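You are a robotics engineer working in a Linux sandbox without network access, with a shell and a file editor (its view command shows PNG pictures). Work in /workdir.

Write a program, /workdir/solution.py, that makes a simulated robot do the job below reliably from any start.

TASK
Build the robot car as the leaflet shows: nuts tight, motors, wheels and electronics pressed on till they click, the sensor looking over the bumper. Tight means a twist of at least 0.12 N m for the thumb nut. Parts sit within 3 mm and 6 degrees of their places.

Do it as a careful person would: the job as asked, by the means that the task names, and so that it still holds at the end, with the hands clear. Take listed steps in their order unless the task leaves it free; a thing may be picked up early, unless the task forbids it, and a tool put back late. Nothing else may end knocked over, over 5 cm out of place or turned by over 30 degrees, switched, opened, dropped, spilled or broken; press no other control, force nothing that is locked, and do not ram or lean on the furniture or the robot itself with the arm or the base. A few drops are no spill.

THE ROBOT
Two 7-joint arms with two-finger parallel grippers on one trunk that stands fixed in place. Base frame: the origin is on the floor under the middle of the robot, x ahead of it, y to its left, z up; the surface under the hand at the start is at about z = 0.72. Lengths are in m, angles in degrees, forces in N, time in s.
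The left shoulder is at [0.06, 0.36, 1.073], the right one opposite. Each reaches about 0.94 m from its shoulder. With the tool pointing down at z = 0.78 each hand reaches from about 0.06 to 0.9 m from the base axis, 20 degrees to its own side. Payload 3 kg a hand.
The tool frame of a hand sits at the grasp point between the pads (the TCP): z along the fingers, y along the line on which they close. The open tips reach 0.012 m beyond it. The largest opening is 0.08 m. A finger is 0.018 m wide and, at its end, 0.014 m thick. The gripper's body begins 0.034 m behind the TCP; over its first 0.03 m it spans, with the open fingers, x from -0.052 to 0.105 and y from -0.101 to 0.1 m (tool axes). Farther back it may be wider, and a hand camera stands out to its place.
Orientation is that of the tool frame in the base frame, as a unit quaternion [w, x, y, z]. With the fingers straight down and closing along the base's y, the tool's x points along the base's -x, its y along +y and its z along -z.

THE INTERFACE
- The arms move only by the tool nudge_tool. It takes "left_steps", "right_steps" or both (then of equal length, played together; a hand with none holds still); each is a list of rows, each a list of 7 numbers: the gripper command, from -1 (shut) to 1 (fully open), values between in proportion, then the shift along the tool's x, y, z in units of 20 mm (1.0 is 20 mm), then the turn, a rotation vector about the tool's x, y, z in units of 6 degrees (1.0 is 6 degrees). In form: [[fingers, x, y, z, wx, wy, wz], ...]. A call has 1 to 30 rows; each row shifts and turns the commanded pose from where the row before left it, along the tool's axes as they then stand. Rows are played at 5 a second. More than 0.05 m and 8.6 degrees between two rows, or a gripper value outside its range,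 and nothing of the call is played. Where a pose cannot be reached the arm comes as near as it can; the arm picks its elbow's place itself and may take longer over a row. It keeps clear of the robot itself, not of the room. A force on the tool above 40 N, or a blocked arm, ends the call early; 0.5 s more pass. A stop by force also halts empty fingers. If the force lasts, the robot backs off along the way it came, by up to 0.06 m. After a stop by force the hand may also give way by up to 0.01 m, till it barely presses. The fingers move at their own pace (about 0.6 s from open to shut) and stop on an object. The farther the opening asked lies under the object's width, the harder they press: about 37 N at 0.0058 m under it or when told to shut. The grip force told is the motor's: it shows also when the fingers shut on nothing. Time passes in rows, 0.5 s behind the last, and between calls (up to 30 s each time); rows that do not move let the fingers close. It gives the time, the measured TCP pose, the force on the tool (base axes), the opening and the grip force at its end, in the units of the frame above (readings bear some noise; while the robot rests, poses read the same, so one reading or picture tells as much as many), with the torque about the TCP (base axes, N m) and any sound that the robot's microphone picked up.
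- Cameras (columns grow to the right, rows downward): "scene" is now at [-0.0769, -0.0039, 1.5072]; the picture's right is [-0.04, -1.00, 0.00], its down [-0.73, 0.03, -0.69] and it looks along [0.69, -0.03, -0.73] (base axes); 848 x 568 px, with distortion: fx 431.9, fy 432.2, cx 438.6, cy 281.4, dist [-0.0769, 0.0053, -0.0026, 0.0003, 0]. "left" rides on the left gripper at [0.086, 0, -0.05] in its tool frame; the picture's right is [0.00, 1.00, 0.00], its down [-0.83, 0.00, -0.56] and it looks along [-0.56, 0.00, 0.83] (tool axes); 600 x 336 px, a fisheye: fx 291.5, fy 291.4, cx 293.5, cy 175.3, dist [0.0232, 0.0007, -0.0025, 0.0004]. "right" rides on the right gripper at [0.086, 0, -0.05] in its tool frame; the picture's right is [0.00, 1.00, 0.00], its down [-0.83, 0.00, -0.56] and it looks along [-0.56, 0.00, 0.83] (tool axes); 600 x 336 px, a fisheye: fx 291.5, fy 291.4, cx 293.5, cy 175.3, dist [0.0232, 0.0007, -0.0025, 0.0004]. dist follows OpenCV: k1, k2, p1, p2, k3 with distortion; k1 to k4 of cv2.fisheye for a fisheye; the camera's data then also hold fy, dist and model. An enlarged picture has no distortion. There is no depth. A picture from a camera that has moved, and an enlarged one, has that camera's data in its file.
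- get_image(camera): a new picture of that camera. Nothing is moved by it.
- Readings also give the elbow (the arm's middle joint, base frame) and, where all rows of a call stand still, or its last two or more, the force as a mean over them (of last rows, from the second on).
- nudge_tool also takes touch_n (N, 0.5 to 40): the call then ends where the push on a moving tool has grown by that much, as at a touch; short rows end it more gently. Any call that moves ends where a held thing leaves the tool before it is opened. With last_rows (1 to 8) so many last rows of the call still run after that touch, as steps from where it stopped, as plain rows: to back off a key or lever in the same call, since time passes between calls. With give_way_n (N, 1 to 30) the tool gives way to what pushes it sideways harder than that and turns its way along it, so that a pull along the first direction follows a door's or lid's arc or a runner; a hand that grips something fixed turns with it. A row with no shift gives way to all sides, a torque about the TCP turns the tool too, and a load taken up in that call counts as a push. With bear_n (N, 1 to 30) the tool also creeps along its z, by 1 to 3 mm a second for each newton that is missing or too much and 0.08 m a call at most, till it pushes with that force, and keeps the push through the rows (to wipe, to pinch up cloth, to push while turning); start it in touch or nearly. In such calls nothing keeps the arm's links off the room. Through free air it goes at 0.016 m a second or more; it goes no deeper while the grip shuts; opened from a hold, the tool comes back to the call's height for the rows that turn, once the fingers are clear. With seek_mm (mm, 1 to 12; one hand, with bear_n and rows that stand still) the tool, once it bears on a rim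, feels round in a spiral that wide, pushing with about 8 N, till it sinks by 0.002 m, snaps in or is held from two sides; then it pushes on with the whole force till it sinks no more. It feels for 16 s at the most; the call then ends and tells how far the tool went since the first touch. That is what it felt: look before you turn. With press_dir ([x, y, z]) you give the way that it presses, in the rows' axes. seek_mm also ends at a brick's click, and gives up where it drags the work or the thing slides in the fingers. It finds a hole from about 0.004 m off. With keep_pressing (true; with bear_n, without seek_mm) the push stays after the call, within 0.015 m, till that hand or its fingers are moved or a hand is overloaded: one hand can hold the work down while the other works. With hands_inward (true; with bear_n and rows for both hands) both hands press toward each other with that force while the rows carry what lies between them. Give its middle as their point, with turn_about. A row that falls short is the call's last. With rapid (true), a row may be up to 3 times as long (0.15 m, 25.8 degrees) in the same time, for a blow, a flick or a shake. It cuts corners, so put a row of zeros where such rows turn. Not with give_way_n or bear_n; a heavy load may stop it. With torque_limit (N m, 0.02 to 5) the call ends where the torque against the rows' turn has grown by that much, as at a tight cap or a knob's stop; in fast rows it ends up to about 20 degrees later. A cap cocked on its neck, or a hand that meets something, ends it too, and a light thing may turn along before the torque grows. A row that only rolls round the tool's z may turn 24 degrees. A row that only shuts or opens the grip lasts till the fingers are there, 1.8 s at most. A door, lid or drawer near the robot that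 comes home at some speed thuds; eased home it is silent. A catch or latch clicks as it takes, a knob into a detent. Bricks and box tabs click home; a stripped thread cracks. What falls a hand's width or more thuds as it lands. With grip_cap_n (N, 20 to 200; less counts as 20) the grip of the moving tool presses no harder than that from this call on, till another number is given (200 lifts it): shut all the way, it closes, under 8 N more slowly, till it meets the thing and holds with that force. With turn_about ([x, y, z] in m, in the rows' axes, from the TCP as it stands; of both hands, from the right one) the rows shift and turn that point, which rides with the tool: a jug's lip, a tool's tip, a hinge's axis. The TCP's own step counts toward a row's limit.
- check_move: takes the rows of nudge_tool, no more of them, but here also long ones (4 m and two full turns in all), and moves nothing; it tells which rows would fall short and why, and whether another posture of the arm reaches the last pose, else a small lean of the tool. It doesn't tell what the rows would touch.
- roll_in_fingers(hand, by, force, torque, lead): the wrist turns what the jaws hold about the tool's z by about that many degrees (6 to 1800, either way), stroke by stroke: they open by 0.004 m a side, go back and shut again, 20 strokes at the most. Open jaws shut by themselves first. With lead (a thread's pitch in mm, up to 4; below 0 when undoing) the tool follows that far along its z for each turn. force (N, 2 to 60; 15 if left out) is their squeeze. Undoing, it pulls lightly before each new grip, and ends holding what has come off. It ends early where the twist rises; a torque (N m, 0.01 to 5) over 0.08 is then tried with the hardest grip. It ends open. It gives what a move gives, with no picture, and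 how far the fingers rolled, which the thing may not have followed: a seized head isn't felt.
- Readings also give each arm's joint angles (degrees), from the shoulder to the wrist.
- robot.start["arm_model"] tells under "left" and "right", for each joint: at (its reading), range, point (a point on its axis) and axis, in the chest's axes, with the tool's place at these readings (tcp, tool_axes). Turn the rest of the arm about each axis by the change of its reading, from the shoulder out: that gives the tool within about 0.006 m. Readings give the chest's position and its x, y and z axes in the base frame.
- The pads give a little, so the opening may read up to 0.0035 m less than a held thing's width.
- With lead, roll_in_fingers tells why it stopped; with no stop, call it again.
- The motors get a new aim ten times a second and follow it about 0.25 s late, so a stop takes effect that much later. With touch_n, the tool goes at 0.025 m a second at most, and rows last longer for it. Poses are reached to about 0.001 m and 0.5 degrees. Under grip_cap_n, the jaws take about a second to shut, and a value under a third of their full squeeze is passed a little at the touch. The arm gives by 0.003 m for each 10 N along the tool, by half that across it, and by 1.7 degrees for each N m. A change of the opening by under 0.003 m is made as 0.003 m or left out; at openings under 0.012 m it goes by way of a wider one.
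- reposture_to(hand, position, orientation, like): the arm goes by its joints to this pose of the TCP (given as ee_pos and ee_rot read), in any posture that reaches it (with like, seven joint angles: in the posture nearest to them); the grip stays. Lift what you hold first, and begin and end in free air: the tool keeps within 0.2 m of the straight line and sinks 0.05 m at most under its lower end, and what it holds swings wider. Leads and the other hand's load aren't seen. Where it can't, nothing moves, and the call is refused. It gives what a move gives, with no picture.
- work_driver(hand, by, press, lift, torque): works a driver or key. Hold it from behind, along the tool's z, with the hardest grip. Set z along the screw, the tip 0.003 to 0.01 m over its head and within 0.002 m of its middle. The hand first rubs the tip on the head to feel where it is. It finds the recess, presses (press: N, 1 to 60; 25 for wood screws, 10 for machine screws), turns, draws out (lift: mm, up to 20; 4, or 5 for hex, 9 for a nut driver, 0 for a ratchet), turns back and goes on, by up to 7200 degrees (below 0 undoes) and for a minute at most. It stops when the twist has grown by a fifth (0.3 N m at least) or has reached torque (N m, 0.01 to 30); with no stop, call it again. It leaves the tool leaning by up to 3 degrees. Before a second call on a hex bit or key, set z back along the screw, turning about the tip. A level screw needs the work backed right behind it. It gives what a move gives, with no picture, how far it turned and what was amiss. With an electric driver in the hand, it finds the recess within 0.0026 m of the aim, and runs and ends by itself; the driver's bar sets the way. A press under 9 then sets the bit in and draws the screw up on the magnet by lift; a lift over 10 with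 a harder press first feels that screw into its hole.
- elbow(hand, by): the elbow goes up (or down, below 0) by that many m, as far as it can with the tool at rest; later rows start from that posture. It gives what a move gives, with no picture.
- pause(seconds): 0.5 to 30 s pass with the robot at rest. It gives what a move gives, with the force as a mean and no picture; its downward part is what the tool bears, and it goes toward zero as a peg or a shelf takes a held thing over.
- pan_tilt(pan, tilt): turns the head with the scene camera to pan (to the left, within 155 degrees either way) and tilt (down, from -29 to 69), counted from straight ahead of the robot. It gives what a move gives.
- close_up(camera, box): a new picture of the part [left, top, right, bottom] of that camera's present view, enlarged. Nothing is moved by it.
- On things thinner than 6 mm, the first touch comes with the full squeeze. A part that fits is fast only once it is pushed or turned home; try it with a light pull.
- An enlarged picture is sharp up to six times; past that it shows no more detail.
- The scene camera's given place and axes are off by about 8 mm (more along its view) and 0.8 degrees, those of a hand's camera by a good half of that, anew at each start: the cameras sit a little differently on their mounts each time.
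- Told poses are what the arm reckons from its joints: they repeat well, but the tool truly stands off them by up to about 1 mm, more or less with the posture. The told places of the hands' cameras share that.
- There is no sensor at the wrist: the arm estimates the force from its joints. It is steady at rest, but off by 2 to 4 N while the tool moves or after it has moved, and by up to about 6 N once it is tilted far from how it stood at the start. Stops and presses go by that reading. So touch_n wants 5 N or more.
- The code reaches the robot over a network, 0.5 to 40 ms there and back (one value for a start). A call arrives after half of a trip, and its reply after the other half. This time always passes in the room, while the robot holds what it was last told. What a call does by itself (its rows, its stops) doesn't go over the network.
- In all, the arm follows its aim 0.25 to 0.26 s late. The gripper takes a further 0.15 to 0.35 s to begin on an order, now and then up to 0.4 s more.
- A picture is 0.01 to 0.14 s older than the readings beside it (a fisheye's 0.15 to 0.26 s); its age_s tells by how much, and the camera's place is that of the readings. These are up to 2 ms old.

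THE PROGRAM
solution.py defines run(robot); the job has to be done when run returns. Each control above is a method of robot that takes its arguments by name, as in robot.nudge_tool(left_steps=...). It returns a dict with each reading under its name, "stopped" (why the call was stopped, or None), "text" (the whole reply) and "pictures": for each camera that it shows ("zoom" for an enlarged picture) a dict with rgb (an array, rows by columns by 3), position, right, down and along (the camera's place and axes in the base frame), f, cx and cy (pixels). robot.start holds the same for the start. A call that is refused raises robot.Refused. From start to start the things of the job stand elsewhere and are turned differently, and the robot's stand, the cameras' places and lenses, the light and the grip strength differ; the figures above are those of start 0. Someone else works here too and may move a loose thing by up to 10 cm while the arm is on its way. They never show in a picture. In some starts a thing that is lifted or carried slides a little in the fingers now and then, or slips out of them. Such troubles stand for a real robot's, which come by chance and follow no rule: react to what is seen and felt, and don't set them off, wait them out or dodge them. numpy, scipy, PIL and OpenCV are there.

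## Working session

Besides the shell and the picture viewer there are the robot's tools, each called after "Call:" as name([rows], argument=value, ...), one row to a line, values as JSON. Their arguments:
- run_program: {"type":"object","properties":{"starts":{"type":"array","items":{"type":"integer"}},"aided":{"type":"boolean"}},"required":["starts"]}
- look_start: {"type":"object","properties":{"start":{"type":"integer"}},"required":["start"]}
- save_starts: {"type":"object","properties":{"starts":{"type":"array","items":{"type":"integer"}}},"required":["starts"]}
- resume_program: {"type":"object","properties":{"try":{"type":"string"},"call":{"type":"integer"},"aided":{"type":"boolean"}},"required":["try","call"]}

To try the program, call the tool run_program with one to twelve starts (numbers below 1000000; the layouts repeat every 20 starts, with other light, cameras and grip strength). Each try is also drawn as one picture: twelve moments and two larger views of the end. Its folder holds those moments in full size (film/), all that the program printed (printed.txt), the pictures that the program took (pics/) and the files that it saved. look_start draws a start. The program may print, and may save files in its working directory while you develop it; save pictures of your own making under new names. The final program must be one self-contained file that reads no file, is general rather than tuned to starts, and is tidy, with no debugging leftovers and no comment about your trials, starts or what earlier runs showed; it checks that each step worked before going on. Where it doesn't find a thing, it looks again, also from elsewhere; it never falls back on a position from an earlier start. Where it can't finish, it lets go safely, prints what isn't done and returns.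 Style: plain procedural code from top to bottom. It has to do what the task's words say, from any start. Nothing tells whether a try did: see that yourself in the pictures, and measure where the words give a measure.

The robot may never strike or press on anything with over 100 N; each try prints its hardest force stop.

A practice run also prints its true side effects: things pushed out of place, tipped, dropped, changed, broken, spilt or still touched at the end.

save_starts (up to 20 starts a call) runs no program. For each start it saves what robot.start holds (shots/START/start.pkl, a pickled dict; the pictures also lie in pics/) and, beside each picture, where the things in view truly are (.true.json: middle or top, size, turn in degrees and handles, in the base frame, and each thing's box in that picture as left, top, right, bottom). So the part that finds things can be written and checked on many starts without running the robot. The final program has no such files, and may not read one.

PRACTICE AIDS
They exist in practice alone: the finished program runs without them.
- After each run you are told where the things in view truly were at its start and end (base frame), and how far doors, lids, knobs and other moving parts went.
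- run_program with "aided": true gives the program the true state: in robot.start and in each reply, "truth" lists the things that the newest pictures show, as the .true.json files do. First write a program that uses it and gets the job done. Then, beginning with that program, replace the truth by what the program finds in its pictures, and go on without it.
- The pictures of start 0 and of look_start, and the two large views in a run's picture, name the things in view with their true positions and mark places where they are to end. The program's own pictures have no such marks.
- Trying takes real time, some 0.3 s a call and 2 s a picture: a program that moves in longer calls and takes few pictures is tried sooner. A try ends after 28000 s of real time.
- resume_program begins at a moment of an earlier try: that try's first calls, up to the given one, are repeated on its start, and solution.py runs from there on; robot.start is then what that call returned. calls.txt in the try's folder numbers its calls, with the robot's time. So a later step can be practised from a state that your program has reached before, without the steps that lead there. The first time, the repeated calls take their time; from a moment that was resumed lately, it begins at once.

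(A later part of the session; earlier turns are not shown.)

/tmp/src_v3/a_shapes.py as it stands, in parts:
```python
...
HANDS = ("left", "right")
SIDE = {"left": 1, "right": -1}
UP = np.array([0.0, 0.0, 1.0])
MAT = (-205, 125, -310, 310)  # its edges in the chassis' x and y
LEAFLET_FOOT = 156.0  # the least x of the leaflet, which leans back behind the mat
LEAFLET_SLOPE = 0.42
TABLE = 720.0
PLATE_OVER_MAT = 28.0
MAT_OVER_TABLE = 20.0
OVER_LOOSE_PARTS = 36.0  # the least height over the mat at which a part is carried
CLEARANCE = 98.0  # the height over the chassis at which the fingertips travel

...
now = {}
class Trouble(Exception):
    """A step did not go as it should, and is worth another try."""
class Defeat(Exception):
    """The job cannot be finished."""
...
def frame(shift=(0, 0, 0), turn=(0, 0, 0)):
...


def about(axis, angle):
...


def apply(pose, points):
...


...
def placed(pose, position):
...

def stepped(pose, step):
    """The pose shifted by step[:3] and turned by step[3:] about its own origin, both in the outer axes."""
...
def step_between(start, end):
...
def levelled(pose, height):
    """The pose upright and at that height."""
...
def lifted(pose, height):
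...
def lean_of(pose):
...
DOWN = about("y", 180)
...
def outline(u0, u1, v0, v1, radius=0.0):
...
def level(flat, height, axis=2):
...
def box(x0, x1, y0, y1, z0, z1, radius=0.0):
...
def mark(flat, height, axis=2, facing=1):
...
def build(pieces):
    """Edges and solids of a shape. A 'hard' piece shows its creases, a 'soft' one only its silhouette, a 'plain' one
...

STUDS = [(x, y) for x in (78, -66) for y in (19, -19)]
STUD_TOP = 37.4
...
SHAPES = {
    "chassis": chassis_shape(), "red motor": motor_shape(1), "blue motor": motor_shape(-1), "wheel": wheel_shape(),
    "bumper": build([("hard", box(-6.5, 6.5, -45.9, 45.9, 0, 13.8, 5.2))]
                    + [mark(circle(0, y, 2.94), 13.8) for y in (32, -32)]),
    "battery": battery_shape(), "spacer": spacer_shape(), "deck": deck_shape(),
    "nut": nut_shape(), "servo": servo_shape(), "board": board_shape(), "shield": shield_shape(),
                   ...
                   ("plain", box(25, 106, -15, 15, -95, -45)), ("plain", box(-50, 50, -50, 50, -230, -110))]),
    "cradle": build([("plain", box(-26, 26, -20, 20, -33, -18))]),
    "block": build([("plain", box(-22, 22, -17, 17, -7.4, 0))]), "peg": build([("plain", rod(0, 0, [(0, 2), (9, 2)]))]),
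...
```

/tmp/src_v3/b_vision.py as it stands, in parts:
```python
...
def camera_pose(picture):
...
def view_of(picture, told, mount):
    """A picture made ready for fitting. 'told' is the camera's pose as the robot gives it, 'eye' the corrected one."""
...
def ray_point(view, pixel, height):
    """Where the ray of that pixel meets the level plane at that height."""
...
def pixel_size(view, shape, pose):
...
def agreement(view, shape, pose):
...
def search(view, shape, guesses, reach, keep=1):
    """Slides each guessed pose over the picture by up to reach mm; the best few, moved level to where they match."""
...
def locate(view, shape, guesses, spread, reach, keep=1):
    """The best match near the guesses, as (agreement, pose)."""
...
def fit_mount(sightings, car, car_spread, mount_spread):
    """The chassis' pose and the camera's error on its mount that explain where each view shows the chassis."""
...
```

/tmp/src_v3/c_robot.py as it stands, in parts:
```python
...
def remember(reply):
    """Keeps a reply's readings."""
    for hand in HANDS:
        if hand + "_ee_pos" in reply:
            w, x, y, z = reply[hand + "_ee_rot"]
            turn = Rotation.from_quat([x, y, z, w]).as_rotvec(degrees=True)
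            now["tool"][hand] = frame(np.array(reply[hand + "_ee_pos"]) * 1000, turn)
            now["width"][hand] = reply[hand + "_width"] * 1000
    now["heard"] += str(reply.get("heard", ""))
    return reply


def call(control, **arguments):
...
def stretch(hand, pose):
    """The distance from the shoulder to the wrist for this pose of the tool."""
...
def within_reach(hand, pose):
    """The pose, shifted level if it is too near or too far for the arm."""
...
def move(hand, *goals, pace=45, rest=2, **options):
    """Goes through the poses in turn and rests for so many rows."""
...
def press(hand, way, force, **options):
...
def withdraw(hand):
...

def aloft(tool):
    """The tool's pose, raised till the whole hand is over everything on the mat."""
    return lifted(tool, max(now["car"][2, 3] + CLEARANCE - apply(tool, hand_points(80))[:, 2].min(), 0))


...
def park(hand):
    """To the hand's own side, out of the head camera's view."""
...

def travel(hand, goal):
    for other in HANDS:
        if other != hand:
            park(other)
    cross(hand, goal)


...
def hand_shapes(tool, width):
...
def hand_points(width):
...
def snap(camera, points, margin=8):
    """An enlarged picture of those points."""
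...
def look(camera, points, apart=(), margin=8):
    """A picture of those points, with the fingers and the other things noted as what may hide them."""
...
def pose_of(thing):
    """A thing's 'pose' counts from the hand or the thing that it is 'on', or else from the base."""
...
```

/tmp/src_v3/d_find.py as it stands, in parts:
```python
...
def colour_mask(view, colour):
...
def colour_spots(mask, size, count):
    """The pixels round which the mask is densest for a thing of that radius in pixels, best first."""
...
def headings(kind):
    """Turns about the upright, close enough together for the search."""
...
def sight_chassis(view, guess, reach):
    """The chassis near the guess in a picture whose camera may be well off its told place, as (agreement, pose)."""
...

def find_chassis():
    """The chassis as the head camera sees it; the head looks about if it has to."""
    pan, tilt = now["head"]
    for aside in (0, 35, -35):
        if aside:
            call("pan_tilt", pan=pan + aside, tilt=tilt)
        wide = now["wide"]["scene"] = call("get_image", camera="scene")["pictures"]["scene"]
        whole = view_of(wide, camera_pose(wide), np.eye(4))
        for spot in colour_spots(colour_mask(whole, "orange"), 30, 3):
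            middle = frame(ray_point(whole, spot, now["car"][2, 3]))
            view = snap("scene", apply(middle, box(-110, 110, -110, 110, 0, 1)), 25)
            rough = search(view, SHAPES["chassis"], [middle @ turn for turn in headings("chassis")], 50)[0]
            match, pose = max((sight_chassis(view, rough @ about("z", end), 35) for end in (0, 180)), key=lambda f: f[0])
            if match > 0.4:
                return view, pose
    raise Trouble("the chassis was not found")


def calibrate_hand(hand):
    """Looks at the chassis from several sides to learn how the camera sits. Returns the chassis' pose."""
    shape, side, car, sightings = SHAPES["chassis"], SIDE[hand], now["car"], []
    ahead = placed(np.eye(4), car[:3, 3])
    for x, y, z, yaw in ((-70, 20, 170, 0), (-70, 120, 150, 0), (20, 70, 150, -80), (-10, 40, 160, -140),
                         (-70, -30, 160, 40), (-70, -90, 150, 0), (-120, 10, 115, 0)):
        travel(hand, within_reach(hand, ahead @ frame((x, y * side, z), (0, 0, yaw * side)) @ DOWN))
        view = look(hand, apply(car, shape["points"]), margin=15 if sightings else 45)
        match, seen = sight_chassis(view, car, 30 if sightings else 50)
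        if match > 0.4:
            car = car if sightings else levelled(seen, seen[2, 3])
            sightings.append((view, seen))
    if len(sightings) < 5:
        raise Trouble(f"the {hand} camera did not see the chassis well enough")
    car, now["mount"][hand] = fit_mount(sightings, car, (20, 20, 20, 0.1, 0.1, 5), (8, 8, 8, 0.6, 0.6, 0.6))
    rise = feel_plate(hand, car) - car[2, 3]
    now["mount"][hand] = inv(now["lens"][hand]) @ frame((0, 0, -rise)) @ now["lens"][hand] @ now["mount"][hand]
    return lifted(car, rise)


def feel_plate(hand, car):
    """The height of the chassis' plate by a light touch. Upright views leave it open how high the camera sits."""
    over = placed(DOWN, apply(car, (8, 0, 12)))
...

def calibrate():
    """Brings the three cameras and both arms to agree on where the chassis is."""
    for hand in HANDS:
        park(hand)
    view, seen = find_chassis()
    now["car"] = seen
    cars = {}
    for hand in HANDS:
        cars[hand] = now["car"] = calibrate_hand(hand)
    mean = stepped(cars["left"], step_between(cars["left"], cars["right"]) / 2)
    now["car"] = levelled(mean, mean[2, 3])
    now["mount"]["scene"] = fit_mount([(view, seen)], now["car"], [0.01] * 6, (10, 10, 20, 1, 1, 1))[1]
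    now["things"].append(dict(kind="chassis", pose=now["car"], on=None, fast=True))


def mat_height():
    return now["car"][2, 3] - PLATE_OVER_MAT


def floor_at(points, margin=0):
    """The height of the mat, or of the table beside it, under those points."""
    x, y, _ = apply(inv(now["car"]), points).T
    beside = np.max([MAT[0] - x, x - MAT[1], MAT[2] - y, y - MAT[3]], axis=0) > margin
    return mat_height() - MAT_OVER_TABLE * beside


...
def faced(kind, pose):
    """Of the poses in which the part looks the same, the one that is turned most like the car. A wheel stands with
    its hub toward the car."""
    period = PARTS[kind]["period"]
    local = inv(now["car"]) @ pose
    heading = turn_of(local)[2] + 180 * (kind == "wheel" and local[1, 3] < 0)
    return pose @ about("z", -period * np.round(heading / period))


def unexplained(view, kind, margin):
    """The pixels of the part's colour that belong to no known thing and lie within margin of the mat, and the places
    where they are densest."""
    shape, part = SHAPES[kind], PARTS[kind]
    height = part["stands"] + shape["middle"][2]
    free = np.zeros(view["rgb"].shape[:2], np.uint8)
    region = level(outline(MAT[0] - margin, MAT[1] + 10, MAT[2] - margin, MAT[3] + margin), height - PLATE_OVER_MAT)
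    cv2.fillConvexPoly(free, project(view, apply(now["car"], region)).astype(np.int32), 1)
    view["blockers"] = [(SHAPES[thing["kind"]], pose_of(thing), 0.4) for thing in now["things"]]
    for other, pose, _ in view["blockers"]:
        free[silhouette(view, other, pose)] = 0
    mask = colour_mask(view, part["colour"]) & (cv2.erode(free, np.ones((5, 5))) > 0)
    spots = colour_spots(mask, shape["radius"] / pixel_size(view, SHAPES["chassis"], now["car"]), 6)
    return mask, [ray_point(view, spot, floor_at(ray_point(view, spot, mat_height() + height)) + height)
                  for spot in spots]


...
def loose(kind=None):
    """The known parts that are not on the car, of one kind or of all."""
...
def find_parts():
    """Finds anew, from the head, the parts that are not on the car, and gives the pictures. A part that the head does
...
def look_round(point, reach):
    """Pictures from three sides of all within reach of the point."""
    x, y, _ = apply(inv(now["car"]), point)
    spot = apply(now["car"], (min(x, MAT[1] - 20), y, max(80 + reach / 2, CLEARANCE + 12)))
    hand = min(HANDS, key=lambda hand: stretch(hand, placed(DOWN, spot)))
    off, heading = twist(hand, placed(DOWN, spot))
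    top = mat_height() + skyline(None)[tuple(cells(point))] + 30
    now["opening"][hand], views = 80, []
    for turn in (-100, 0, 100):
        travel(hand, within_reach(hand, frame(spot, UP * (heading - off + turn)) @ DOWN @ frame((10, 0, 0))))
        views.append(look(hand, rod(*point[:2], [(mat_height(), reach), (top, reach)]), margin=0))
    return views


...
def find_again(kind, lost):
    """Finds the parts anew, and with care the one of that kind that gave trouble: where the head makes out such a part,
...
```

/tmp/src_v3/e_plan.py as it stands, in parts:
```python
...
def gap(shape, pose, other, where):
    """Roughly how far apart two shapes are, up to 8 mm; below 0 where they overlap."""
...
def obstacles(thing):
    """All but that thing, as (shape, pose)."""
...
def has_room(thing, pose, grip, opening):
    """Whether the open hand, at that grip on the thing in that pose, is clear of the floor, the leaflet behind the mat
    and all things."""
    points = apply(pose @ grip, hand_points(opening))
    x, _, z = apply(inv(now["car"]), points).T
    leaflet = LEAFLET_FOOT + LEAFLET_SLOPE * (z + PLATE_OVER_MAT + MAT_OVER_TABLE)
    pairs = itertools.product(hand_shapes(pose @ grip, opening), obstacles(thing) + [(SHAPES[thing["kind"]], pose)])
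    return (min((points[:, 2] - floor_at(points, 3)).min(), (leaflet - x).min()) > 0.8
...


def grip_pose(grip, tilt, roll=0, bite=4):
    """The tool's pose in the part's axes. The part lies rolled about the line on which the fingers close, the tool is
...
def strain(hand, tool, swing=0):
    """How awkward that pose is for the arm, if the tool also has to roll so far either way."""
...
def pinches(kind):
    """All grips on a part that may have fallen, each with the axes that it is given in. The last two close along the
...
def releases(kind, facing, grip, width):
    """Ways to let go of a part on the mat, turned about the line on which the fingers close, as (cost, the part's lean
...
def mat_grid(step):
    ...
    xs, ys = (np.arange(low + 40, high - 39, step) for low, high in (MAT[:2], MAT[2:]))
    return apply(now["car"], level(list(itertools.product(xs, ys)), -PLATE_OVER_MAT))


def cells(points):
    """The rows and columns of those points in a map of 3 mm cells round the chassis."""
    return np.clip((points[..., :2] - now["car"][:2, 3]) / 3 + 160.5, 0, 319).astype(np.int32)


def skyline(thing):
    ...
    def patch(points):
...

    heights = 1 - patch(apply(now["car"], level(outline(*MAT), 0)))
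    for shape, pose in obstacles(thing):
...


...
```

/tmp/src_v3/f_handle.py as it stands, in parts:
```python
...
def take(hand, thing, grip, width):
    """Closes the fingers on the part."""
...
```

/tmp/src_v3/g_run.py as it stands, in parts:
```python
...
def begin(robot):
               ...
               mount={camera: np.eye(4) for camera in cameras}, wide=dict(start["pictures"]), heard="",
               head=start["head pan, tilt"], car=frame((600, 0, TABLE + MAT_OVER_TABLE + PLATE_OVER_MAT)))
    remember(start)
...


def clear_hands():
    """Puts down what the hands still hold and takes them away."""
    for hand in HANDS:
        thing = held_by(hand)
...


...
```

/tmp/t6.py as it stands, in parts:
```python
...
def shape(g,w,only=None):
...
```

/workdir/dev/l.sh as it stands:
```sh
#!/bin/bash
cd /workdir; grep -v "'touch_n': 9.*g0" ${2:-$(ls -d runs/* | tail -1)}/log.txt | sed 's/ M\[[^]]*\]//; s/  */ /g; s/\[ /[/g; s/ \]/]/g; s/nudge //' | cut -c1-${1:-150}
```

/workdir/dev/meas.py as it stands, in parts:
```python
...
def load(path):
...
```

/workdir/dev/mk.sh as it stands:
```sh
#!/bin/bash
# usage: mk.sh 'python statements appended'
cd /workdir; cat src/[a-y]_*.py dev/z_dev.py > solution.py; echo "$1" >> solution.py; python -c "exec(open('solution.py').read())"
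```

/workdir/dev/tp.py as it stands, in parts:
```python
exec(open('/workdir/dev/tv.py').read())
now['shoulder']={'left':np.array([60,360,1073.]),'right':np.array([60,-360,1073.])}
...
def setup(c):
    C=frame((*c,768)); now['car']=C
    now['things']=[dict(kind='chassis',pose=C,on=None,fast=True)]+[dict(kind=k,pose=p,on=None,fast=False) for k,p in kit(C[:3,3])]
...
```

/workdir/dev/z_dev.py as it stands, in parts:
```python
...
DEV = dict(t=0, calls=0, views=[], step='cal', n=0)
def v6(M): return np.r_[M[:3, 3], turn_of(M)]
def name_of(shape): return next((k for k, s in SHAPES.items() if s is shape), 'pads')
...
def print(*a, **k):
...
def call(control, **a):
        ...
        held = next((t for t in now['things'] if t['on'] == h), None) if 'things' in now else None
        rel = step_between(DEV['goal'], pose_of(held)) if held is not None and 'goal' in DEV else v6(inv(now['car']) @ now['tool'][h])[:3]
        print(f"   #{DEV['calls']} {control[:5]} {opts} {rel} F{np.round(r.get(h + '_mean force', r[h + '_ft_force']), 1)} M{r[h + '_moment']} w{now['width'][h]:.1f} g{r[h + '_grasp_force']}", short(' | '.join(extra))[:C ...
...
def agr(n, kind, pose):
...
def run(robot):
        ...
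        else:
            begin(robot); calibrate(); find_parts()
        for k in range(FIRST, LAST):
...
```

```bash
cd /workdir; python - <<'E'
import re
def sub(path, old, new, n=1):
    s=open(path).read(); assert s.count(old)>=1, (path, old); open(path,'w').write(s.replace(old,new) if n==0 else s.replace(old,new,n))
A='src/a_shapes.py'
sub(A,'''MAT = (-205, 125, -310, 310)  # its edges in the chassis' x and y
LEAFLET_FOOT = 156.0  # the least x of the leaflet, which leans back behind the mat
''','''MAT = (-165, 165, -310, 310)  # the mat's edges in its own x and y
LEAFLET_FOOT = 196.0  # in the mat's x; the leaflet leans back from there
''')
sub(A,"CLEARANCE = 98.0  # the height over the chassis at which the fingertips travel","CLEARANCE = 126.0  # the height over the mat at which the fingertips travel")
sub(A,'''    "cradle": build(''','''    "mat": build([mark(outline(*MAT), 0)]), "cradle": build(''')
sub(A,'''STUDS = [(x, y)''','''def combined(members):
    """One shape out of several, each given with its pose."""
    def stacked(take):
        return np.vstack([take(shape, pose) for shape, pose in members])

    whole = {key: stacked(lambda shape, pose: apply(pose, shape[key])) for key in ("a", "b", "points")}
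    return dict(whole, faces=[stacked(lambda shape, pose: shape["faces"][k] @ pose[:3, :3].T) for k in (0, 1)],
                crease=np.concatenate([shape["crease"] for shape, _ in members]), middle=np.zeros(3),
                solids=[planes @ inv(pose) for shape, pose in members for planes in shape["solids"]],
                radius=norm(whole["points"], axis=1).max())


STUDS = [(x, y)''')
C='src/c_robot.py'
sub(C,'now["car"][2, 3] + CLEARANCE','mat_height() + CLEARANCE')
sub(C,'''def aloft(tool):''','''def mat_height():
    return now["mat"][2, 3]


def aloft(tool):''')
D='src/d_find.py'
s=open(D).read()
a=s.index('def find_chassis():'); b=s.index('def floor_at(')
s=s[:a]+'''def find_chassis():
    """The chassis as the head camera sees it; the head looks about if it has to."""
    pan, tilt = now["head"]
    for aside in (0, 35, -35):
        if aside:
            call("pan_tilt", pan=pan + aside, tilt=tilt)
        wide = now["wide"]["scene"] = call("get_image", camera="scene")["pictures"]["scene"]
        whole = view_of(wide, camera_pose(wide), np.eye(4))
        for spot in colour_spots(colour_mask(whole, "orange"), 30, 3):
            middle = frame(ray_point(whole, spot, mat_height() + PLATE_OVER_MAT))
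            view = snap("scene", apply(middle, box(-110, 110, -110, 110, 0, 1)), 25)
            rough = search(view, SHAPES["chassis"], [middle @ turn for turn in headings("chassis")], 50)[0]
            match, pose = max((sight_chassis(view, rough @ about("z", a), 35) for a in (0, 180)), key=lambda f: f[0])
            if match > 0.4:
                return view, pose
    raise Trouble("the chassis was not found")


def calibrate_hand(hand, car):
    """Looks at the chassis from several sides to learn how the camera sits. Gives the chassis' pose."""
    side, ahead, sightings = SIDE[hand], frame(car[:3, 3]), []
    for x, y, z, yaw in ((-70, 20, 170, 0), (-70, 120, 150, 0), (20, 70, 150, -80), (-10, 40, 160, -140),
                         (-70, -30, 160, 40), (-70, -90, 150, 0), (-120, 10, 115, 0)):
        travel(hand, within_reach(hand, ahead @ frame((x, y * side, z), (0, 0, yaw * side)) @ DOWN))
        view = look(hand, apply(car, SHAPES["chassis"]["points"]), margin=15 if sightings else 45)
        match, seen = sight_chassis(view, car, 30 if sightings else 50)
        if match > 0.4:
            car = car if sightings else levelled(seen, seen[2, 3])
            sightings.append((view, seen))
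    if len(sightings) < 5:
        raise Trouble(f"the {hand} camera did not see the chassis well enough")
    car, now["mount"][hand] = fit_mount(sightings, car, (20, 20, 20, 0.1, 0.1, 5), (8, 8, 8, 0.6, 0.6, 0.6))
    return car


def feel_plate(hand, car):
    """The height of the chassis' plate by a light touch. Upright views leave it open how high a camera sits."""
    over = placed(DOWN, apply(car, (8, 0, 12)))
    now["opening"][hand] = 20
    travel(hand, lifted(over, 25))
    touched = move(hand, lifted(over, -20), pace=2, touch_n=6)["stopped"]
    if touched:
        press(hand, -UP, 4)
    height = now["tool"][hand][2, 3] - 12
    withdraw(hand)
    if not touched or abs(height - car[2, 3]) > 16:
        raise Trouble(f"the {hand} hand did not feel the chassis")
    return height


def find_mat(car):
    """The mat under the chassis."""
    under = lifted(car, -PLATE_OVER_MAT)
    view = snap("scene", apply(under, box(-260, 260, -420, 420, 0, 1)), 0)
    guesses = [under @ about("z", angle) for angle in range(-30, 31, 2)]
    match, mat = locate(view, SHAPES["mat"], guesses, (20, 20, 0.01, 0.01, 0.01, 3), 150, 3)
    if match < 0.25:
        raise Trouble("the mat was not found")
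    return levelled(mat, under[2, 3])


def calibrate():
    """Brings the three cameras and both arms to agree on where the chassis is."""
    park_both()
    view, seen = find_chassis()
    near, far = sorted(HANDS, key=lambda hand: stretch(hand, placed(DOWN, seen[:3, 3])))
    cars = {far: calibrate_hand(far, seen)}
    cars[near] = calibrate_hand(near, cars[far])
    height = feel_plate(near, cars[near])
    for hand, lens in now["lens"].items():
        now["mount"][hand] = inv(lens) @ frame(UP * (cars[hand][2, 3] - height)) @ lens @ now["mount"][hand]
    apart = step_between(cars[near], cars[far])
    if norm(apart[:2]) > 8:
        raise Trouble("the hands disagree on where the chassis is")
    car = levelled(stepped(cars[near], apart / 2), height)
    now["mount"]["scene"] = fit_mount([(view, seen)], car, [0.01] * 6, (10, 10, 20, 1, 1, 1))[1]
    park_both()
    now["mat"] = find_mat(car)
    now["things"] = [dict(kind="chassis", pose=car, on=None, fast=True)]


def follow_car():
    """Finds the chassis anew, with all that is on it, in case it has been pushed."""
    chassis = now["things"][0]
    was = chassis["pose"]
    car = combined([(SHAPES[thing["kind"]], inv(was) @ pose_of(thing)) for thing in now["things"] if thing["fast"]])
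    view = snap("scene", apply(was, box(-210, 210, -190, 190, 0, 80)), 0)
    guesses = [was @ about("z", angle) for angle in range(-45, 46, 3)]
    match, pose = locate(view, car, guesses, (5, 5, 0.01, 0.01, 0.01, 3), 110, 3)
    if norm(step_between(was, pose)) > 5 and match > agreement(view, car, was) + 0.1:
        chassis["pose"] = levelled(pose, was[2, 3])


'''+s[b:]
open(D,'w').write(s)
sub(D,'''    x, y, _ = apply(inv(now["car"]), points).T''','''    x, y, _ = apply(inv(now["mat"]), points).T''')
sub(D,'''    for hand in HANDS:
        park(hand)
    return [snap("scene", apply(now["car"], box(-230, 130, -30 * side, 350 * side, -30, 20)), 0) for side in (1, -1)]''','''    return [snap("scene", apply(now["mat"], box(-190, 170, -30 * side, 350 * side, 0, 48)), 0) for side in (1, -1)]''')
sub(D,'''    local = inv(now["car"]) @ pose''','''    local = inv(now["mat"]) @ pose''')
sub(D,'''MAT[3] + margin), height - PLATE_OVER_MAT)''','''MAT[3] + margin), height)''')
sub(D,'''apply(now["car"], region)''','''apply(now["mat"], region)''')
sub(D,'''pixel_size(view, SHAPES["chassis"], now["car"])''','''pixel_size(view, SHAPES["mat"], now["mat"])''')
sub(D,'''    x, y, _ = apply(inv(now["car"]), point)
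    spot = apply(now["car"], (min(x, MAT[1] - 20), y, max(80 + reach / 2, CLEARANCE + 12)))''','''    x, y, _ = apply(inv(now["mat"]), point)
    spot = apply(now["mat"], (min(x, MAT[1] - 20), y, max(108 + reach / 2, CLEARANCE + 12)))''')
sub(C,'''def travel(hand, goal):''','''def park_both():
    for hand in HANDS:
        park(hand)


def travel(hand, goal):''')
P='src/e_plan.py'
sub(P,'''apply(inv(now["car"]), points).T''','''apply(inv(now["mat"]), points).T''')
sub(P,'(z + PLATE_OVER_MAT + MAT_OVER_TABLE)','(z + MAT_OVER_TABLE)')
sub(P,'''apply(now["car"], level(list(itertools.product(xs, ys)), -PLATE_OVER_MAT))''','''apply(now["mat"], level(list(itertools.product(xs, ys)), 0))''')
sub(P,'''3 mm cells round the chassis''','''3 mm cells round the mat's middle''')
sub(P,'''now["car"][:2, 3]''','''now["mat"][:2, 3]''')
sub(P,'''apply(now["car"], level(outline(*MAT), 0))''','''apply(now["mat"], level(outline(*MAT), 0))''')
G='src/g_run.py'
sub(G,'''car=frame((600, 0, TABLE + MAT_OVER_TABLE + PLATE_OVER_MAT)))''','''mat=frame(UP * (TABLE + MAT_OVER_TABLE)))''')
sub(G,'''    for hand in HANDS:
        park(hand)


def do_step''','''    park_both()


def survey():
    """Calibrates the cameras and finds the parts."""
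    for _ in range(3):
        try:
            calibrate()
            return find_parts()
        except Trouble as trouble:
            print(f"{trouble}; looking again")
    raise Defeat("the kit was not made out")


def do_step''')
sub(G,'''                clear_hands()
                find_again(kind, thing)''','''                clear_hands()
                follow_car()
                find_again(kind, thing)''')
sub(G,'''        calibrate()
        find_parts()
        while steps''','''        survey()
        while steps''')
Z='dev/z_dev.py'
s=open(Z).read().replace("now['car']","CAR()").replace("begin(robot); calibrate(); find_parts()","begin(robot); survey()")
s=s.replace("def v6(M)","def CAR(): return now['mat'] @ frame((40, 0, 28))\ndef v6(M)",1)
s=s.replace("print('  car', v6(CAR()),","print('  car', v6(now['things'][0]['pose']), 'mat', v6(inv(now['things'][0]['pose']) @ now['mat']), agr(1, 'mat', now['mat']),")
open(Z,'w').write(s)
for f in ('dev/x_drop2.py',):
    s=open(f).read().replace("now['car']","CAR()"); open(f,'w').write(s)
s=open('dev/tp.py').read().replace("now['car']=C","now['mat']=C@frame((-40,0,-28))").replace("now['car']","CAR()")
open('dev/tp.py','w').write(s)
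s=open('dev/tv.py').read().replace("def v6(M)","def CAR(): return now['mat'] @ frame((40, 0, 28))\ndef v6(M)",1); open('dev/tv.py','w').write(s)
E
grep -n '"car"' src/*.py; grep -n "find_parts\|overview" src/*.py
```

```text
src/d_find.py:163:def overview():
src/d_find.py:233:def find_parts():
src/d_find.py:236:    views, before = overview(), loose()
src/d_find.py:368:    views = find_parts()
src/g_run.py:36:            return find_parts()
```

```bash
cd /workdir; cat > /tmp/t_servo.py <<'E'
exec(open('/workdir/dev/tv.py').read())
S=pickle.load(open('/workdir/runs/029_start71/state_d3.pkl','rb')); now.update(S['now']); now['mat']=now['car']@frame((-40,0,-28))
th=loose('servo')[0]; print(v6(inv(CAR())@th['pose']), lean_of(th['pose']))
for t in loose(): print(t['kind'], v6(inv(CAR())@pose_of(t)).round())
start=th['pose']; kind='servo'
lowest = apply(start, SHAPES[kind]["points"])[:, 2].min()
for axes, grip in pinches(kind):
    facing = axes @ about("z", grip[2])
    x, y, z = (start @ facing)[2, :3]
    bite = min(apply(start @ axes, (grip[0], 0, grip[1] + 4))[2] - lowest - 1.5, 4)
    print(grip, round(y,2), bite)
    if abs(y)<.6:
      for tilt in range(-55,56,10):
        pose = axes @ grip_pose(grip, tilt, np.degrees(np.arctan2(x, z)), bite)
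        cost, end = min(releases(kind, facing, pose, grip[3]), key=lambda release: release[0])
        pts=apply(start@pose, hand_points(grip[3]+10))
        gaps=[(round(gap(*part,*other),1),next((k for k,s in SHAPES.items() if s is other[0]))) for part in hand_shapes(start@pose,grip[3]+10) for other in obstacles(th)+[(SHAPES[kind],start)]]
        print('  ',tilt,round(cost),round(lean_of(end)),[round(strain(h,start@pose),1) for h in HANDS],has_room(th,start,pose,grip[3]+10),round((pts[:,2]-floor_at(pts,3)).min(),1),min(gaps))
E
python /tmp/t_servo.py
```

```text
[-129.21  283.98  -21.8    89.81    0.4     1.89] 89.8094041113876
deck [ -86. -268.  -28.   -0.   -0.    0.]
wheel [  80. -268.    5.    0.   -0. -179.]
wheel [ 80. 268.   5.  -0.  -0.  -1.]
battery [ -9. 255. -28.   0.  -0.  -0.]
board [ -29. -170.  -21.   -0.    0.    0.]
shield [-129. -170.  -28.   -0.    0.    0.]
bumper [-154.  225.  -28.   -0.   -0.   -0.]
red motor [ 81. 185. -28.   0.   0.   0.]
blue motor [  81. -185.  -28.   -0.    0.   -0.]
sensor [-86. 232. -28.   0.   0.  90.]
spacer [-39. 130. -28.   0.  -0.   0.]
spacer [ -9. 175. -28.   0.  -0.  -0.]
spacer [-164.  131.  -28.    0.   -0.    0.]
spacer [-69. 175. -28.   0.  -0.   0.]
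nut [-174.   80.  -28.   -0.    0.    0.]
nut [-146.  -26.  -28.    0.    0.    0.]
nut [-146.   26.  -28.   -0.    0.    0.]
nut [-146.  -78.  -28.   -0.    0.    0.]
servo [-129.  284.  -22.   90.    0.    2.]
(0.0, 9, 0, 12) 1.0 4
(0.0, 9, 180, 12) -1.0 4
(0.0, 12.8, 90, 31.6) -0.02 4Traceback (most recent call last):
  File "/tmp/t_servo.py", line 17, in <module>
    gaps=[(round(gap(*part,*other),1),next((k for k,s in SHAPES.items() if s is other[0]))) for part in hand_shapes(start@pose,grip[3]+10) for other in obstacles(th)+[(SHAPES[kind],start)]]
                                      ~~~~^^^^^^^^^^^^^^^^^^^^^^^^^^^^^^^^^^^^^^^^^^^^^^^^
StopIteration
```

```bash
cd /workdir; sed -i 's/if s is other\[0\])))/if s is other[0]),"holder"))/' /tmp/t_servo.py; python /tmp/t_servo.py | tail -28
```

```text
(0.0, 9, 0, 12) 1.0 4
(0.0, 9, 180, 12) -1.0 4
(0.0, 12.8, 90, 31.6) -0.02 4
   -55 10 0 [inf, np.float64(5.4)] False -45.0 (np.float64(-7.7), 'sensor')
   -45 13 0 [inf, np.float64(5.4)] False -26.4 (np.float64(-6.6), 'bumper')
   -35 25 0 [inf, np.float64(5.3)] False -7.1 (np.float64(-6.6), 'bumper')
   -25 38 10 [inf, np.float64(5.2)] False 1.6 (np.float64(-6.1), 'bumper')
   -15 56 20 [inf, np.float64(5.2)] False 1.6 (np.float64(-5.9), 'bumper')
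   -5 119 70 [inf, np.float64(5.2)] False 1.7 (np.float64(-5.6), 'bumper')
   5 122 70 [inf, np.float64(5.3)] False 1.7 (np.float64(-5.2), 'bumper')
   15 125 70 [inf, np.float64(5.4)] False 1.6 (np.float64(-5.8), 'bumper')
   25 128 70 [np.float64(6.6), np.float64(8.1)] False 1.6 (np.float64(-4.9), 'bumper')
   35 131 70 [np.float64(6.4), np.float64(15.9)] False 1.5 (np.float64(-5.1), 'bumper')
   45 143 80 [np.float64(6.3), inf] False 1.5 (np.float64(-5.1), 'bumper')
   55 163 90 [np.float64(6.2), inf] False 1.5 (np.float64(-5.1), 'bumper')
(0.0, 12.8, -90, 31.6) 0.02 4
   -55 206 110 [np.float64(3.2), inf] False -25.0 (np.float64(-5.1), 'bumper')
   -45 182 110 [np.float64(3.1), inf] False -6.4 (np.float64(-5.1), 'bumper')
   -35 162 100 [np.float64(3.0), inf] False 1.5 (np.float64(-5.1), 'bumper')
   -25 142 90 [np.float64(2.9), inf] False 1.6 (np.float64(-4.9), 'bumper')
   -15 132 80 [np.float64(2.8), inf] False 1.6 (np.float64(-5.8), 'bumper')
   -5 122 70 [np.float64(2.6), inf] False 1.7 (np.float64(-5.2), 'bumper')
   5 119 70 [np.float64(2.5), inf] False 1.7 (np.float64(-5.6), 'bumper')
   15 116 70 [np.float64(2.4), inf] False 1.6 (np.float64(-5.9), 'bumper')
   25 117 70 [np.float64(2.3), inf] False 1.6 (np.float64(-6.1), 'bumper')
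   35 62 20 [np.float64(2.2), inf] False 1.5 (np.float64(-6.6), 'bumper')
   45 47 20 [np.float64(2.2), inf] False 1.5 (np.float64(-6.6), 'bumper')
   55 27 10 [np.float64(2.1), inf] False -2.5 (np.float64(-7.7), 'sensor')
```

```bash
cd /workdir; dev/mk.sh '
SLIPS={1:.9,2:.7,4:.85,5:.95,6:.9,7:.97}
_sv=survey
def survey():
    _sv()
    if CAR()[0,3]<700: SLIPS.clear(); SLIPS.update({0:.6,3:.9,4:.5,5:.75,6:.6,7:.8})
LAST=8; CUT=120; KEEP=False'
```

```text
(no output)
```

Call:
run_program(starts=[72,76], aided=true)

```text
start 72: the program ran to its end; ended at 1088 s after 331 calls; force stops 0; side effects: none; picture: runs/030_start72/film.png
truly, at the start (base frame, m): battery pack middle [0.722, 0.145, 0.749], turned -90.0 degrees; bumper bar middle [0.577, 0.115, 0.747], turned -90.0 degrees; upper deck middle [0.645, -0.378, 0.749], turned -90.0 degrees; deck spacer middle [0.722, 0.065, 0.753], turned -90.0 degrees; deck spacer middle [0.692, 0.02, 0.753], turned -90.0 degrees; deck spacer middle [0.662, 0.065, 0.753], turned -90.0 degrees; deck spacer middle [0.632, 0.02, 0.753], turned -90.0 degrees; red banded motor middle [0.812, 0.075, 0.751], turned -90.0 degrees; car wheel middle [0.811, 0.158, 0.773], turned -180.0 degrees; blue banded motor middle [0.812, -0.295, 0.751], turned -90.0 degrees; car wheel middle [0.811, -0.378, 0.773], turned 0.0 degrees; thumb nut middle [0.585, -0.032, 0.745], turned -90.0 degrees; thumb nut middle [0.585, -0.084, 0.745], turned -90.0 degrees; thumb nut middle [0.585, -0.136, 0.745], turned -90.0 degrees; thumb nut middle [0.585, -0.188, 0.745], turned -90.0 degrees; control board middle [0.702, -0.28, 0.752], turned -90.0 degrees
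truly, at the end (base frame, m): battery pack middle [0.722, 0.145, 0.749], turned -90.0 degrees; bumper bar middle [0.577, 0.115, 0.747], turned -90.0 degrees; upper deck middle [0.645, -0.378, 0.749], turned -90.0 degrees; deck spacer middle [0.722, 0.065, 0.753], turned -90.0 degrees; deck spacer middle [0.692, 0.02, 0.753], turned -90.0 degrees; deck spacer middle [0.662, 0.065, 0.753], turned -90.0 degrees; deck spacer middle [0.632, 0.02, 0.753], turned -90.0 degrees; red banded motor middle [0.779, -0.071, 0.779], turned -90.0 degrees; car wheel middle [0.76, -0.025, 0.773], turned -111.0 degrees; blue banded motor middle [0.779, -0.147, 0.779], turned -90.0 degrees; car wheel middle [0.811, -0.378, 0.773], turned 0.0 degrees; thumb nut middle [0.585, -0.032, 0.745], turned -90.0 degrees; thumb nut middle [0.585, -0.084, 0.745], turned -90.0 degrees; thumb nut middle [0.585, -0.136, 0.745], turned -90.0 degrees; thumb nut middle [0.585, -0.188, 0.745], turned -90.0 degrees; control board middle [0.702, -0.28, 0.752], turned -90.0 degrees
EXCEPTION at step 2 the wheel could not be mounted

start 76: the program ran to its end; ended at 831 s after 290 calls; force stops 1, the hardest at 40 N; side effects: none; picture: runs/030_start76/film.png
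truly, at the start (base frame, m): battery pack middle [0.672, 0.095, 0.749], turned -90.0 degrees; bumper bar middle [0.527, 0.065, 0.747], turned -90.0 degrees; upper deck middle [0.595, -0.428, 0.749], turned -90.0 degrees; deck spacer middle [0.672, 0.015, 0.753], turned -90.0 degrees; deck spacer middle [0.642, -0.03, 0.753], turned -90.0 degrees; deck spacer middle [0.612, 0.015, 0.753], turned -90.0 degrees; deck spacer middle [0.582, -0.03, 0.753], turned -90.0 degrees; red banded motor middle [0.762, 0.025, 0.751], turned -90.0 degrees; car wheel middle [0.761, 0.108, 0.773], turned 180.0 degrees; blue banded motor middle [0.762, -0.345, 0.751], turned -90.0 degrees; car wheel middle [0.761, -0.428, 0.773], turned 0.0 degrees; thumb nut middle [0.535, -0.082, 0.745], turned -90.0 degrees; thumb nut middle [0.535, -0.134, 0.745], turned -90.0 degrees; thumb nut middle [0.535, -0.186, 0.745], turned -90.0 degrees; thumb nut middle [0.535, -0.238, 0.745], turned -90.0 degrees; control board middle [0.652, -0.33, 0.752], turned -90.0 degrees
truly, at the end (base frame, m): battery pack middle [0.672, 0.095, 0.749], turned -90.0 degrees; bumper bar middle [0.565, -0.058, 0.746], turned -80.0 degrees; upper deck middle [0.595, -0.428, 0.749], turned -90.0 degrees; deck spacer middle [0.672, 0.015, 0.753], turned -90.0 degrees; deck spacer middle [0.642, -0.03, 0.753], turned -90.0 degrees; deck spacer middle [0.612, 0.015, 0.753], turned -90.0 degrees; deck spacer middle [0.582, -0.03, 0.753], turned -90.0 degrees; red banded motor middle [0.729, -0.121, 0.779], turned -89.0 degrees; car wheel middle [0.709, -0.095, 0.779], turned 180.0 degrees; blue banded motor middle [0.729, -0.198, 0.779], turned -90.0 degrees; car wheel middle [0.709, -0.224, 0.779], turned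 -180.0 degrees; thumb nut middle [0.535, -0.082, 0.745], turned -90.0 degrees; thumb nut middle [0.535, -0.134, 0.745], turned -90.0 degrees; thumb nut middle [0.535, -0.186, 0.745], turned -90.0 degrees; thumb nut middle [0.535, -0.238, 0.745], turned -90.0 degrees; control board middle [0.652, -0.33, 0.752], turned -90.0 degrees
EXCEPTION at step 4 the bumper could not be mounted
```

```bash
cd /workdir; dev/l.sh 190 runs/030_start72 | grep -v "^ #.*bear_n" | head -120
```

```text
 #35 {'touch_n': 6} [699.5 -110. 12.4] F[0.2 1.1 0.4] w19.8 g0.0 stopped in row 15: touch
 feel right 768.40 seen 766.45
 car [731.17 -109.91 768.4 0. 0. 0.07] mat [-27.05 -3.87 -28. 0. 0. 0.04] [0.55] 
 left mount [2.35 0.97 -4.3 -0.17 -0.35 -0.47] 
 right mount [-2.63 2.79 5.84 0.05 0.48 0.25] 
 scene mount [0.94 -1.8 10.49 -0.17 -0.24 -0.51]
 parts deck [-99 -264 0]; wheel [67 -264 -180]; wheel [68 272 -1]; battery [-22 259 0]; board [-42 -166 0]; shield [-141 -166 0]; bumper [-166 229 0]; red motor [68 189 0]; blue motor [68 -1
== state 0 at call 41 t=93.9
 relay red motor left lean 0>0 tool 15>15 w 61.2 to [10. 155. -28.]
 measure red motor [-0.38 -0.25 0.72 0.27 0.03 -0.37] [0.79, 0.76]
 held red motor [-0.34 0.47 0.4 -0.21 -0.16 0.14] [0.74] w60.7 
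 took red motor left facing 90 tilt 15 at [0. 0. 21.] stretch 709
 held red motor [-0.06 0.05 0.11 -0.18 1.15 0.05] [0.71] w60.7 
 #55 {'touch_n': 6} [10.66 155.62 -6.2] F[-1.4 1. 0.7] w60.7 g28.7 
 measure chassis [0.47 0.01 0.02 0.06 0.32 0.15] [0.69, 0.65]
 measure red motor [0.47 0.69 0.34 -0.31 0.06 -0.44] [0.76, 0.68]
 held red motor [-0.07 0.08 0.11 -0.18 -0.14 -0.31] [0.6] w18.3 
 took red motor right facing -0 tilt 10 at [0. 0. 20.] stretch 707
 held red motor [-0.12 -0.01 -0.06 0.07 -0.09 -0.09] [0.67] w18.3 
 #74 {'touch_n': 8} [0.49 0.34 1.53 0.12 0.12 -0.02] F[0.2 -1.3 2.5] w18.3 g28.8 
 measure red motor [0.21 -0.13 0.41 0. 0.39 -0.26] [0.74, 0.7]
== state 1 at call 83 t=201.6
 measure chassis [0.16 0.37 -0.45 0.32 -0.07 -0.37] [0.74, 0.69]
 measure blue motor [-0.54 0.78 -0.01 0.13 0.12 0.49] [0.71, 0.74]
 held blue motor [0.16 0.13 -0.2 -0.12 -0.28 0.26] [0.68] w60.7 
 took blue motor right facing 90 tilt 5 at [0. 0. 20.] stretch 677
 FORCED SLIP
blue motor: the blue motor slipped out of the fingers
 parts deck [-99 -264 0]; wheel [67 -264 -180]; wheel [68 272 -1]; battery [-22 259 0]; board [-42 -166 0]; shield [-141 -166 0]; bumper [-166 229 0]; servo [-94 289 0]; sensor [-99 236 90];
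 lying blue motor at [31. -35. 20.] up [-0.16 -0.95 0.25] lean 75 [0.67, 0.68, 0.71] [('blue banded motor', [-1.0, 2.0, -7.0], 75)] 26s
 relay blue motor right lean 75>90 tool 15>9 w 22.3 to [60. -145. -18.]
 measure blue motor [0.28 -0.32 -0.26 0.14 0.18 0.14] [0.76, 0.63]
 held blue motor [-0.22 0.09 0.16 -0.21 -0.03 -0.09] [0.63] w21.8 
 took blue motor right facing -0 tilt 90 at [-1. -8. 11.] stretch 647
 held blue motor [-0.15 -0.09 -0.01 -0.14 -0.1 -0.03] [0.62] w21.8 
 #116 {'touch_n': 6} [49.92 -141.55 -10.3] F[0.4 1.2 0.5] w21.8 g29.2 
 lying blue motor at [51. -140. -12.] up [-0.01 -1. 0.] lean 90 [0.72, 0.66, 0.69] [('blue banded motor', [-0.0, -0.0, -7.0], 90)] 23s
 relay blue motor right lean 90>10 tool 30>50 w 61.2 to [60. -170. -25.]
 measure blue motor [0.06 -0.02 0.01 0.07 -0.33 -0.2] [0.73, 0.6]
 held blue motor [-0.26 -0.34 -0.07 0.53 0.78 -0.28] [0.66] w60.7 
 took blue motor right facing -90 tilt 60 at [0. -11. 11.] stretch 604
 held blue motor [0.06 -0.17 0.1 -0.05 -0.01 0.11] [0.72] w60.7 
 #136 {'touch_n': 6} [55.68 -163.27 -11.3] F[-2.4 0.9 -2.7] w60.7 g29.2 
 lying blue motor at [57. -165. -17.] up [0. 0. 1.] lean 0 [0.67, 0.68, 0.68] [('blue banded motor', [3.0, -6.0, -1.0], 0)] 20s
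 measure chassis [-0.19 -0.24 0.32 0.11 0.05 0.22] [0.72, 0.66]
 measure blue motor [0.2 -0.44 0.53 -0.15 0.02 -0.02] [0.73, 0.75]
 held blue motor [-0.29 0.48 -0.56 -0.59 -0.21 0.41] [0.7] w60.7 
 took blue motor right facing 90 tilt 0 at [0. 0. 19.] stretch 670
 held blue motor [0.23 -0.15 -0.03 -0.02 0.53 -0.07] [0.57] w60.7 
 #161 {'touch_n': 8} [0.17 0.49 1.2 -0.2 -0.1 -0.01] F[-2.4 -1. 7.] w60.7 g29.0 stopped in row 8: touch
 measure blue motor [0.01 0.46 0.63 -0.32 -0.1 0.54] [0.71, 0.63]
== state 2 at call 171 t=476.7
 measure red motor [-0.22 -0.25 0.55 -0.05 0.15 0.05] [0.69, 0.67]
 measure wheel [0.32 -0.17 0.2 0.37 -0.01 0.55] [0.79, 0.73]
 held wheel [-0.22 0.27 -0.27 0.03 -0.14 0.08] [0.61] w64.7 
 took wheel left facing -90 tilt 10 at [0. 0. 6.] stretch 689
 FORCED SLIP
wheel: the wheel slipped out of the fingers
 parts deck [-99 -264 0]; wheel [67 -264 -180]; wheel [9 89 -43]; battery [-22 259 0]; board [-42 -166 0]; shield [-141 -166 0]; bumper [-166 229 0]; servo [-94 289 0]; sensor [-99 236 90]; 
 lying wheel at [16. 88. 6.] up [0. 0.65 0.76] lean 40 [0.76, 0.83, 0.71] [('car wheel', [0.0, -0.0, -1.0], 50)] 12s
 relay wheel right lean 40>0 tool 20>20 w 66 to [85. -145. 5.]
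 measure wheel [0.07 0.01 -0.16 -0.38 -0.02 -0.27] [0.83, 0.72]
 held wheel [0. 0. 0. -0. -0. -0.] [0.17] w64.0 NOT SEEN
wheel: the fingers did not close well on the wheel
 parts deck [-99 -264 0]; wheel [67 -264 -180]; wheel [9 89 -43]; battery [-22 259 0]; board [-42 -166 0]; shield [-141 -166 0]; bumper [-166 229 0]; servo [-94 289 0]; sensor [-99 236 90]; 
 lying wheel at [16. 88. 6.] up [0. 0.65 0.76] lean 41 [0.76, 0.83, 0.71] [('car wheel', [0.0, -0.0, -1.0], 50)] 13s
 relay wheel right lean 41>0 tool 20>21 w 66 to [85. -145. 5.]
 measure wheel [0.14 -0.19 -0.15 -0.55 -0.06 -0.04] [0.83, 0.72]
 held wheel [0. 0. 0. 0. 0. 0.] [0.18] w64.0 NOT SEEN
wheel: the fingers did not close well on the wheel
 parts wheel [67 -264 -180]; wheel [-193 -42 165]; battery [-22 259 0]; shield [-82 -15 144]; bumper [-166 229 0]; servo [-94 289 0]; sensor [-99 236 90]; spacer [-21 179 0]; spacer [-111 13
 lying wheel at [-155. -58. 109.] up [0. 0.58 0.82] lean 35 [0.0, 0.07, 0.72] [] 14s
 relay wheel right lean 35>0 tool 35>0 w 66 to [-165. -145. 5.]
 measure FAILED wheel [0.21]
wheel: the wheel is not where it was
 parts deck [-206 -75 -7]; wheel [-84 -279 154]; wheel [-210 61 -9]; battery [-22 259 0]; bumper [-166 229 0]; servo [-94 289 0]; sensor [-99 236 90]; spacer [-21 179 0]; spacer [-81 179 0];
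 lying wheel NONE at [-84. -279. -8.] [('upper deck', [-16.0, 15.0, -11.0], 0)] 23s
 lying wheel NONE at [-210. 61. -8.] [('thumb nut', [51.0, 21.0, -15.0], 0), ('thumb nut', [51.0, -31.0, -15.0], 0)] 22s
 lying wheel at [-129. -83. 110.] up [-0. 0.66 0.75] lean 41 [0.0, 0.19, 0.81] [] 19s
 lying wheel at [16. 88. 6.] up [-0. 0.65 0.76] lean 40 [0.73, 0.83, 0.7] [('car wheel', [0.0, -0.0, -1.0], 50)] 16s
 relay wheel right lean 40>0 tool 20>20 w 66 to [-115. -270. 5.]
 measure wheel [0.19 -0.26 0.14 -0.26 -0.02 0.08] [0.82, 0.7]
 held wheel [0. 0. 0. -0. -0. -0.] [0.18] w64.0 NOT SEEN
wheel: the fingers did not close well on the wheel
 parts wheel [-201 43 -9]; wheel [9 89 -43]; battery [-22 259 0]; bumper [-166 229 0]; servo [-94 289 0]; sensor [-99 236 90]; spacer [-21 179 0]; spacer [-81 179 0]; spacer [-111 134 0]; sp
 lying wheel NONE at [-201. 43. -8.] [('thumb nut', [42.0, 39.0, -15.0], 0), ('thumb nut', [42.0, -13.0, -15.0], 0)] 20s
 lying wheel at [15. 89. 3.] up [-0. 0.65 0.76] lean 41 [0.53, 0.34, 0.55] [('car wheel', [1.0, 0.0, 2.0], 49)] 14s
 lying wheel NONE at [33. -414. -8.] [] 19s
 lying wheel NONE at [111. 88. -8.] [] 16s
 lying wheel NONE at [83. 155. -8.] [] 18s
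 lying wheel at [78. 270. 6.] up [0. -0.22 0.97] lean 13 [0.0, 0.0, 0.12] [] 15s
 relay wheel right lean 41>0 tool 15>26 w 66 to [-140. -220. 5.]
 measure wheel [0.45 -0.17 2.54 -0.65 -0.02 0.42] [0.82, 0.76]
 held wheel [0. 0. 0. 0. -0. -0.] [0.2] w64.2 NOT SEEN
wheel: the fingers did not close well on the wheel
Traceback (most recent call last):
 File "solution.py", line 1705, in run
 checkpoint(k); DEV['step'] = k; do_step(*STEPS[k])
 ~~~~~~~^^^^^^^^^^^
 File "solution.py", line 1577, in do_step
 raise Defeat(f"the {kind} could not be mounted")
<run_path>.Defeat: the wheel could not be mounted
```

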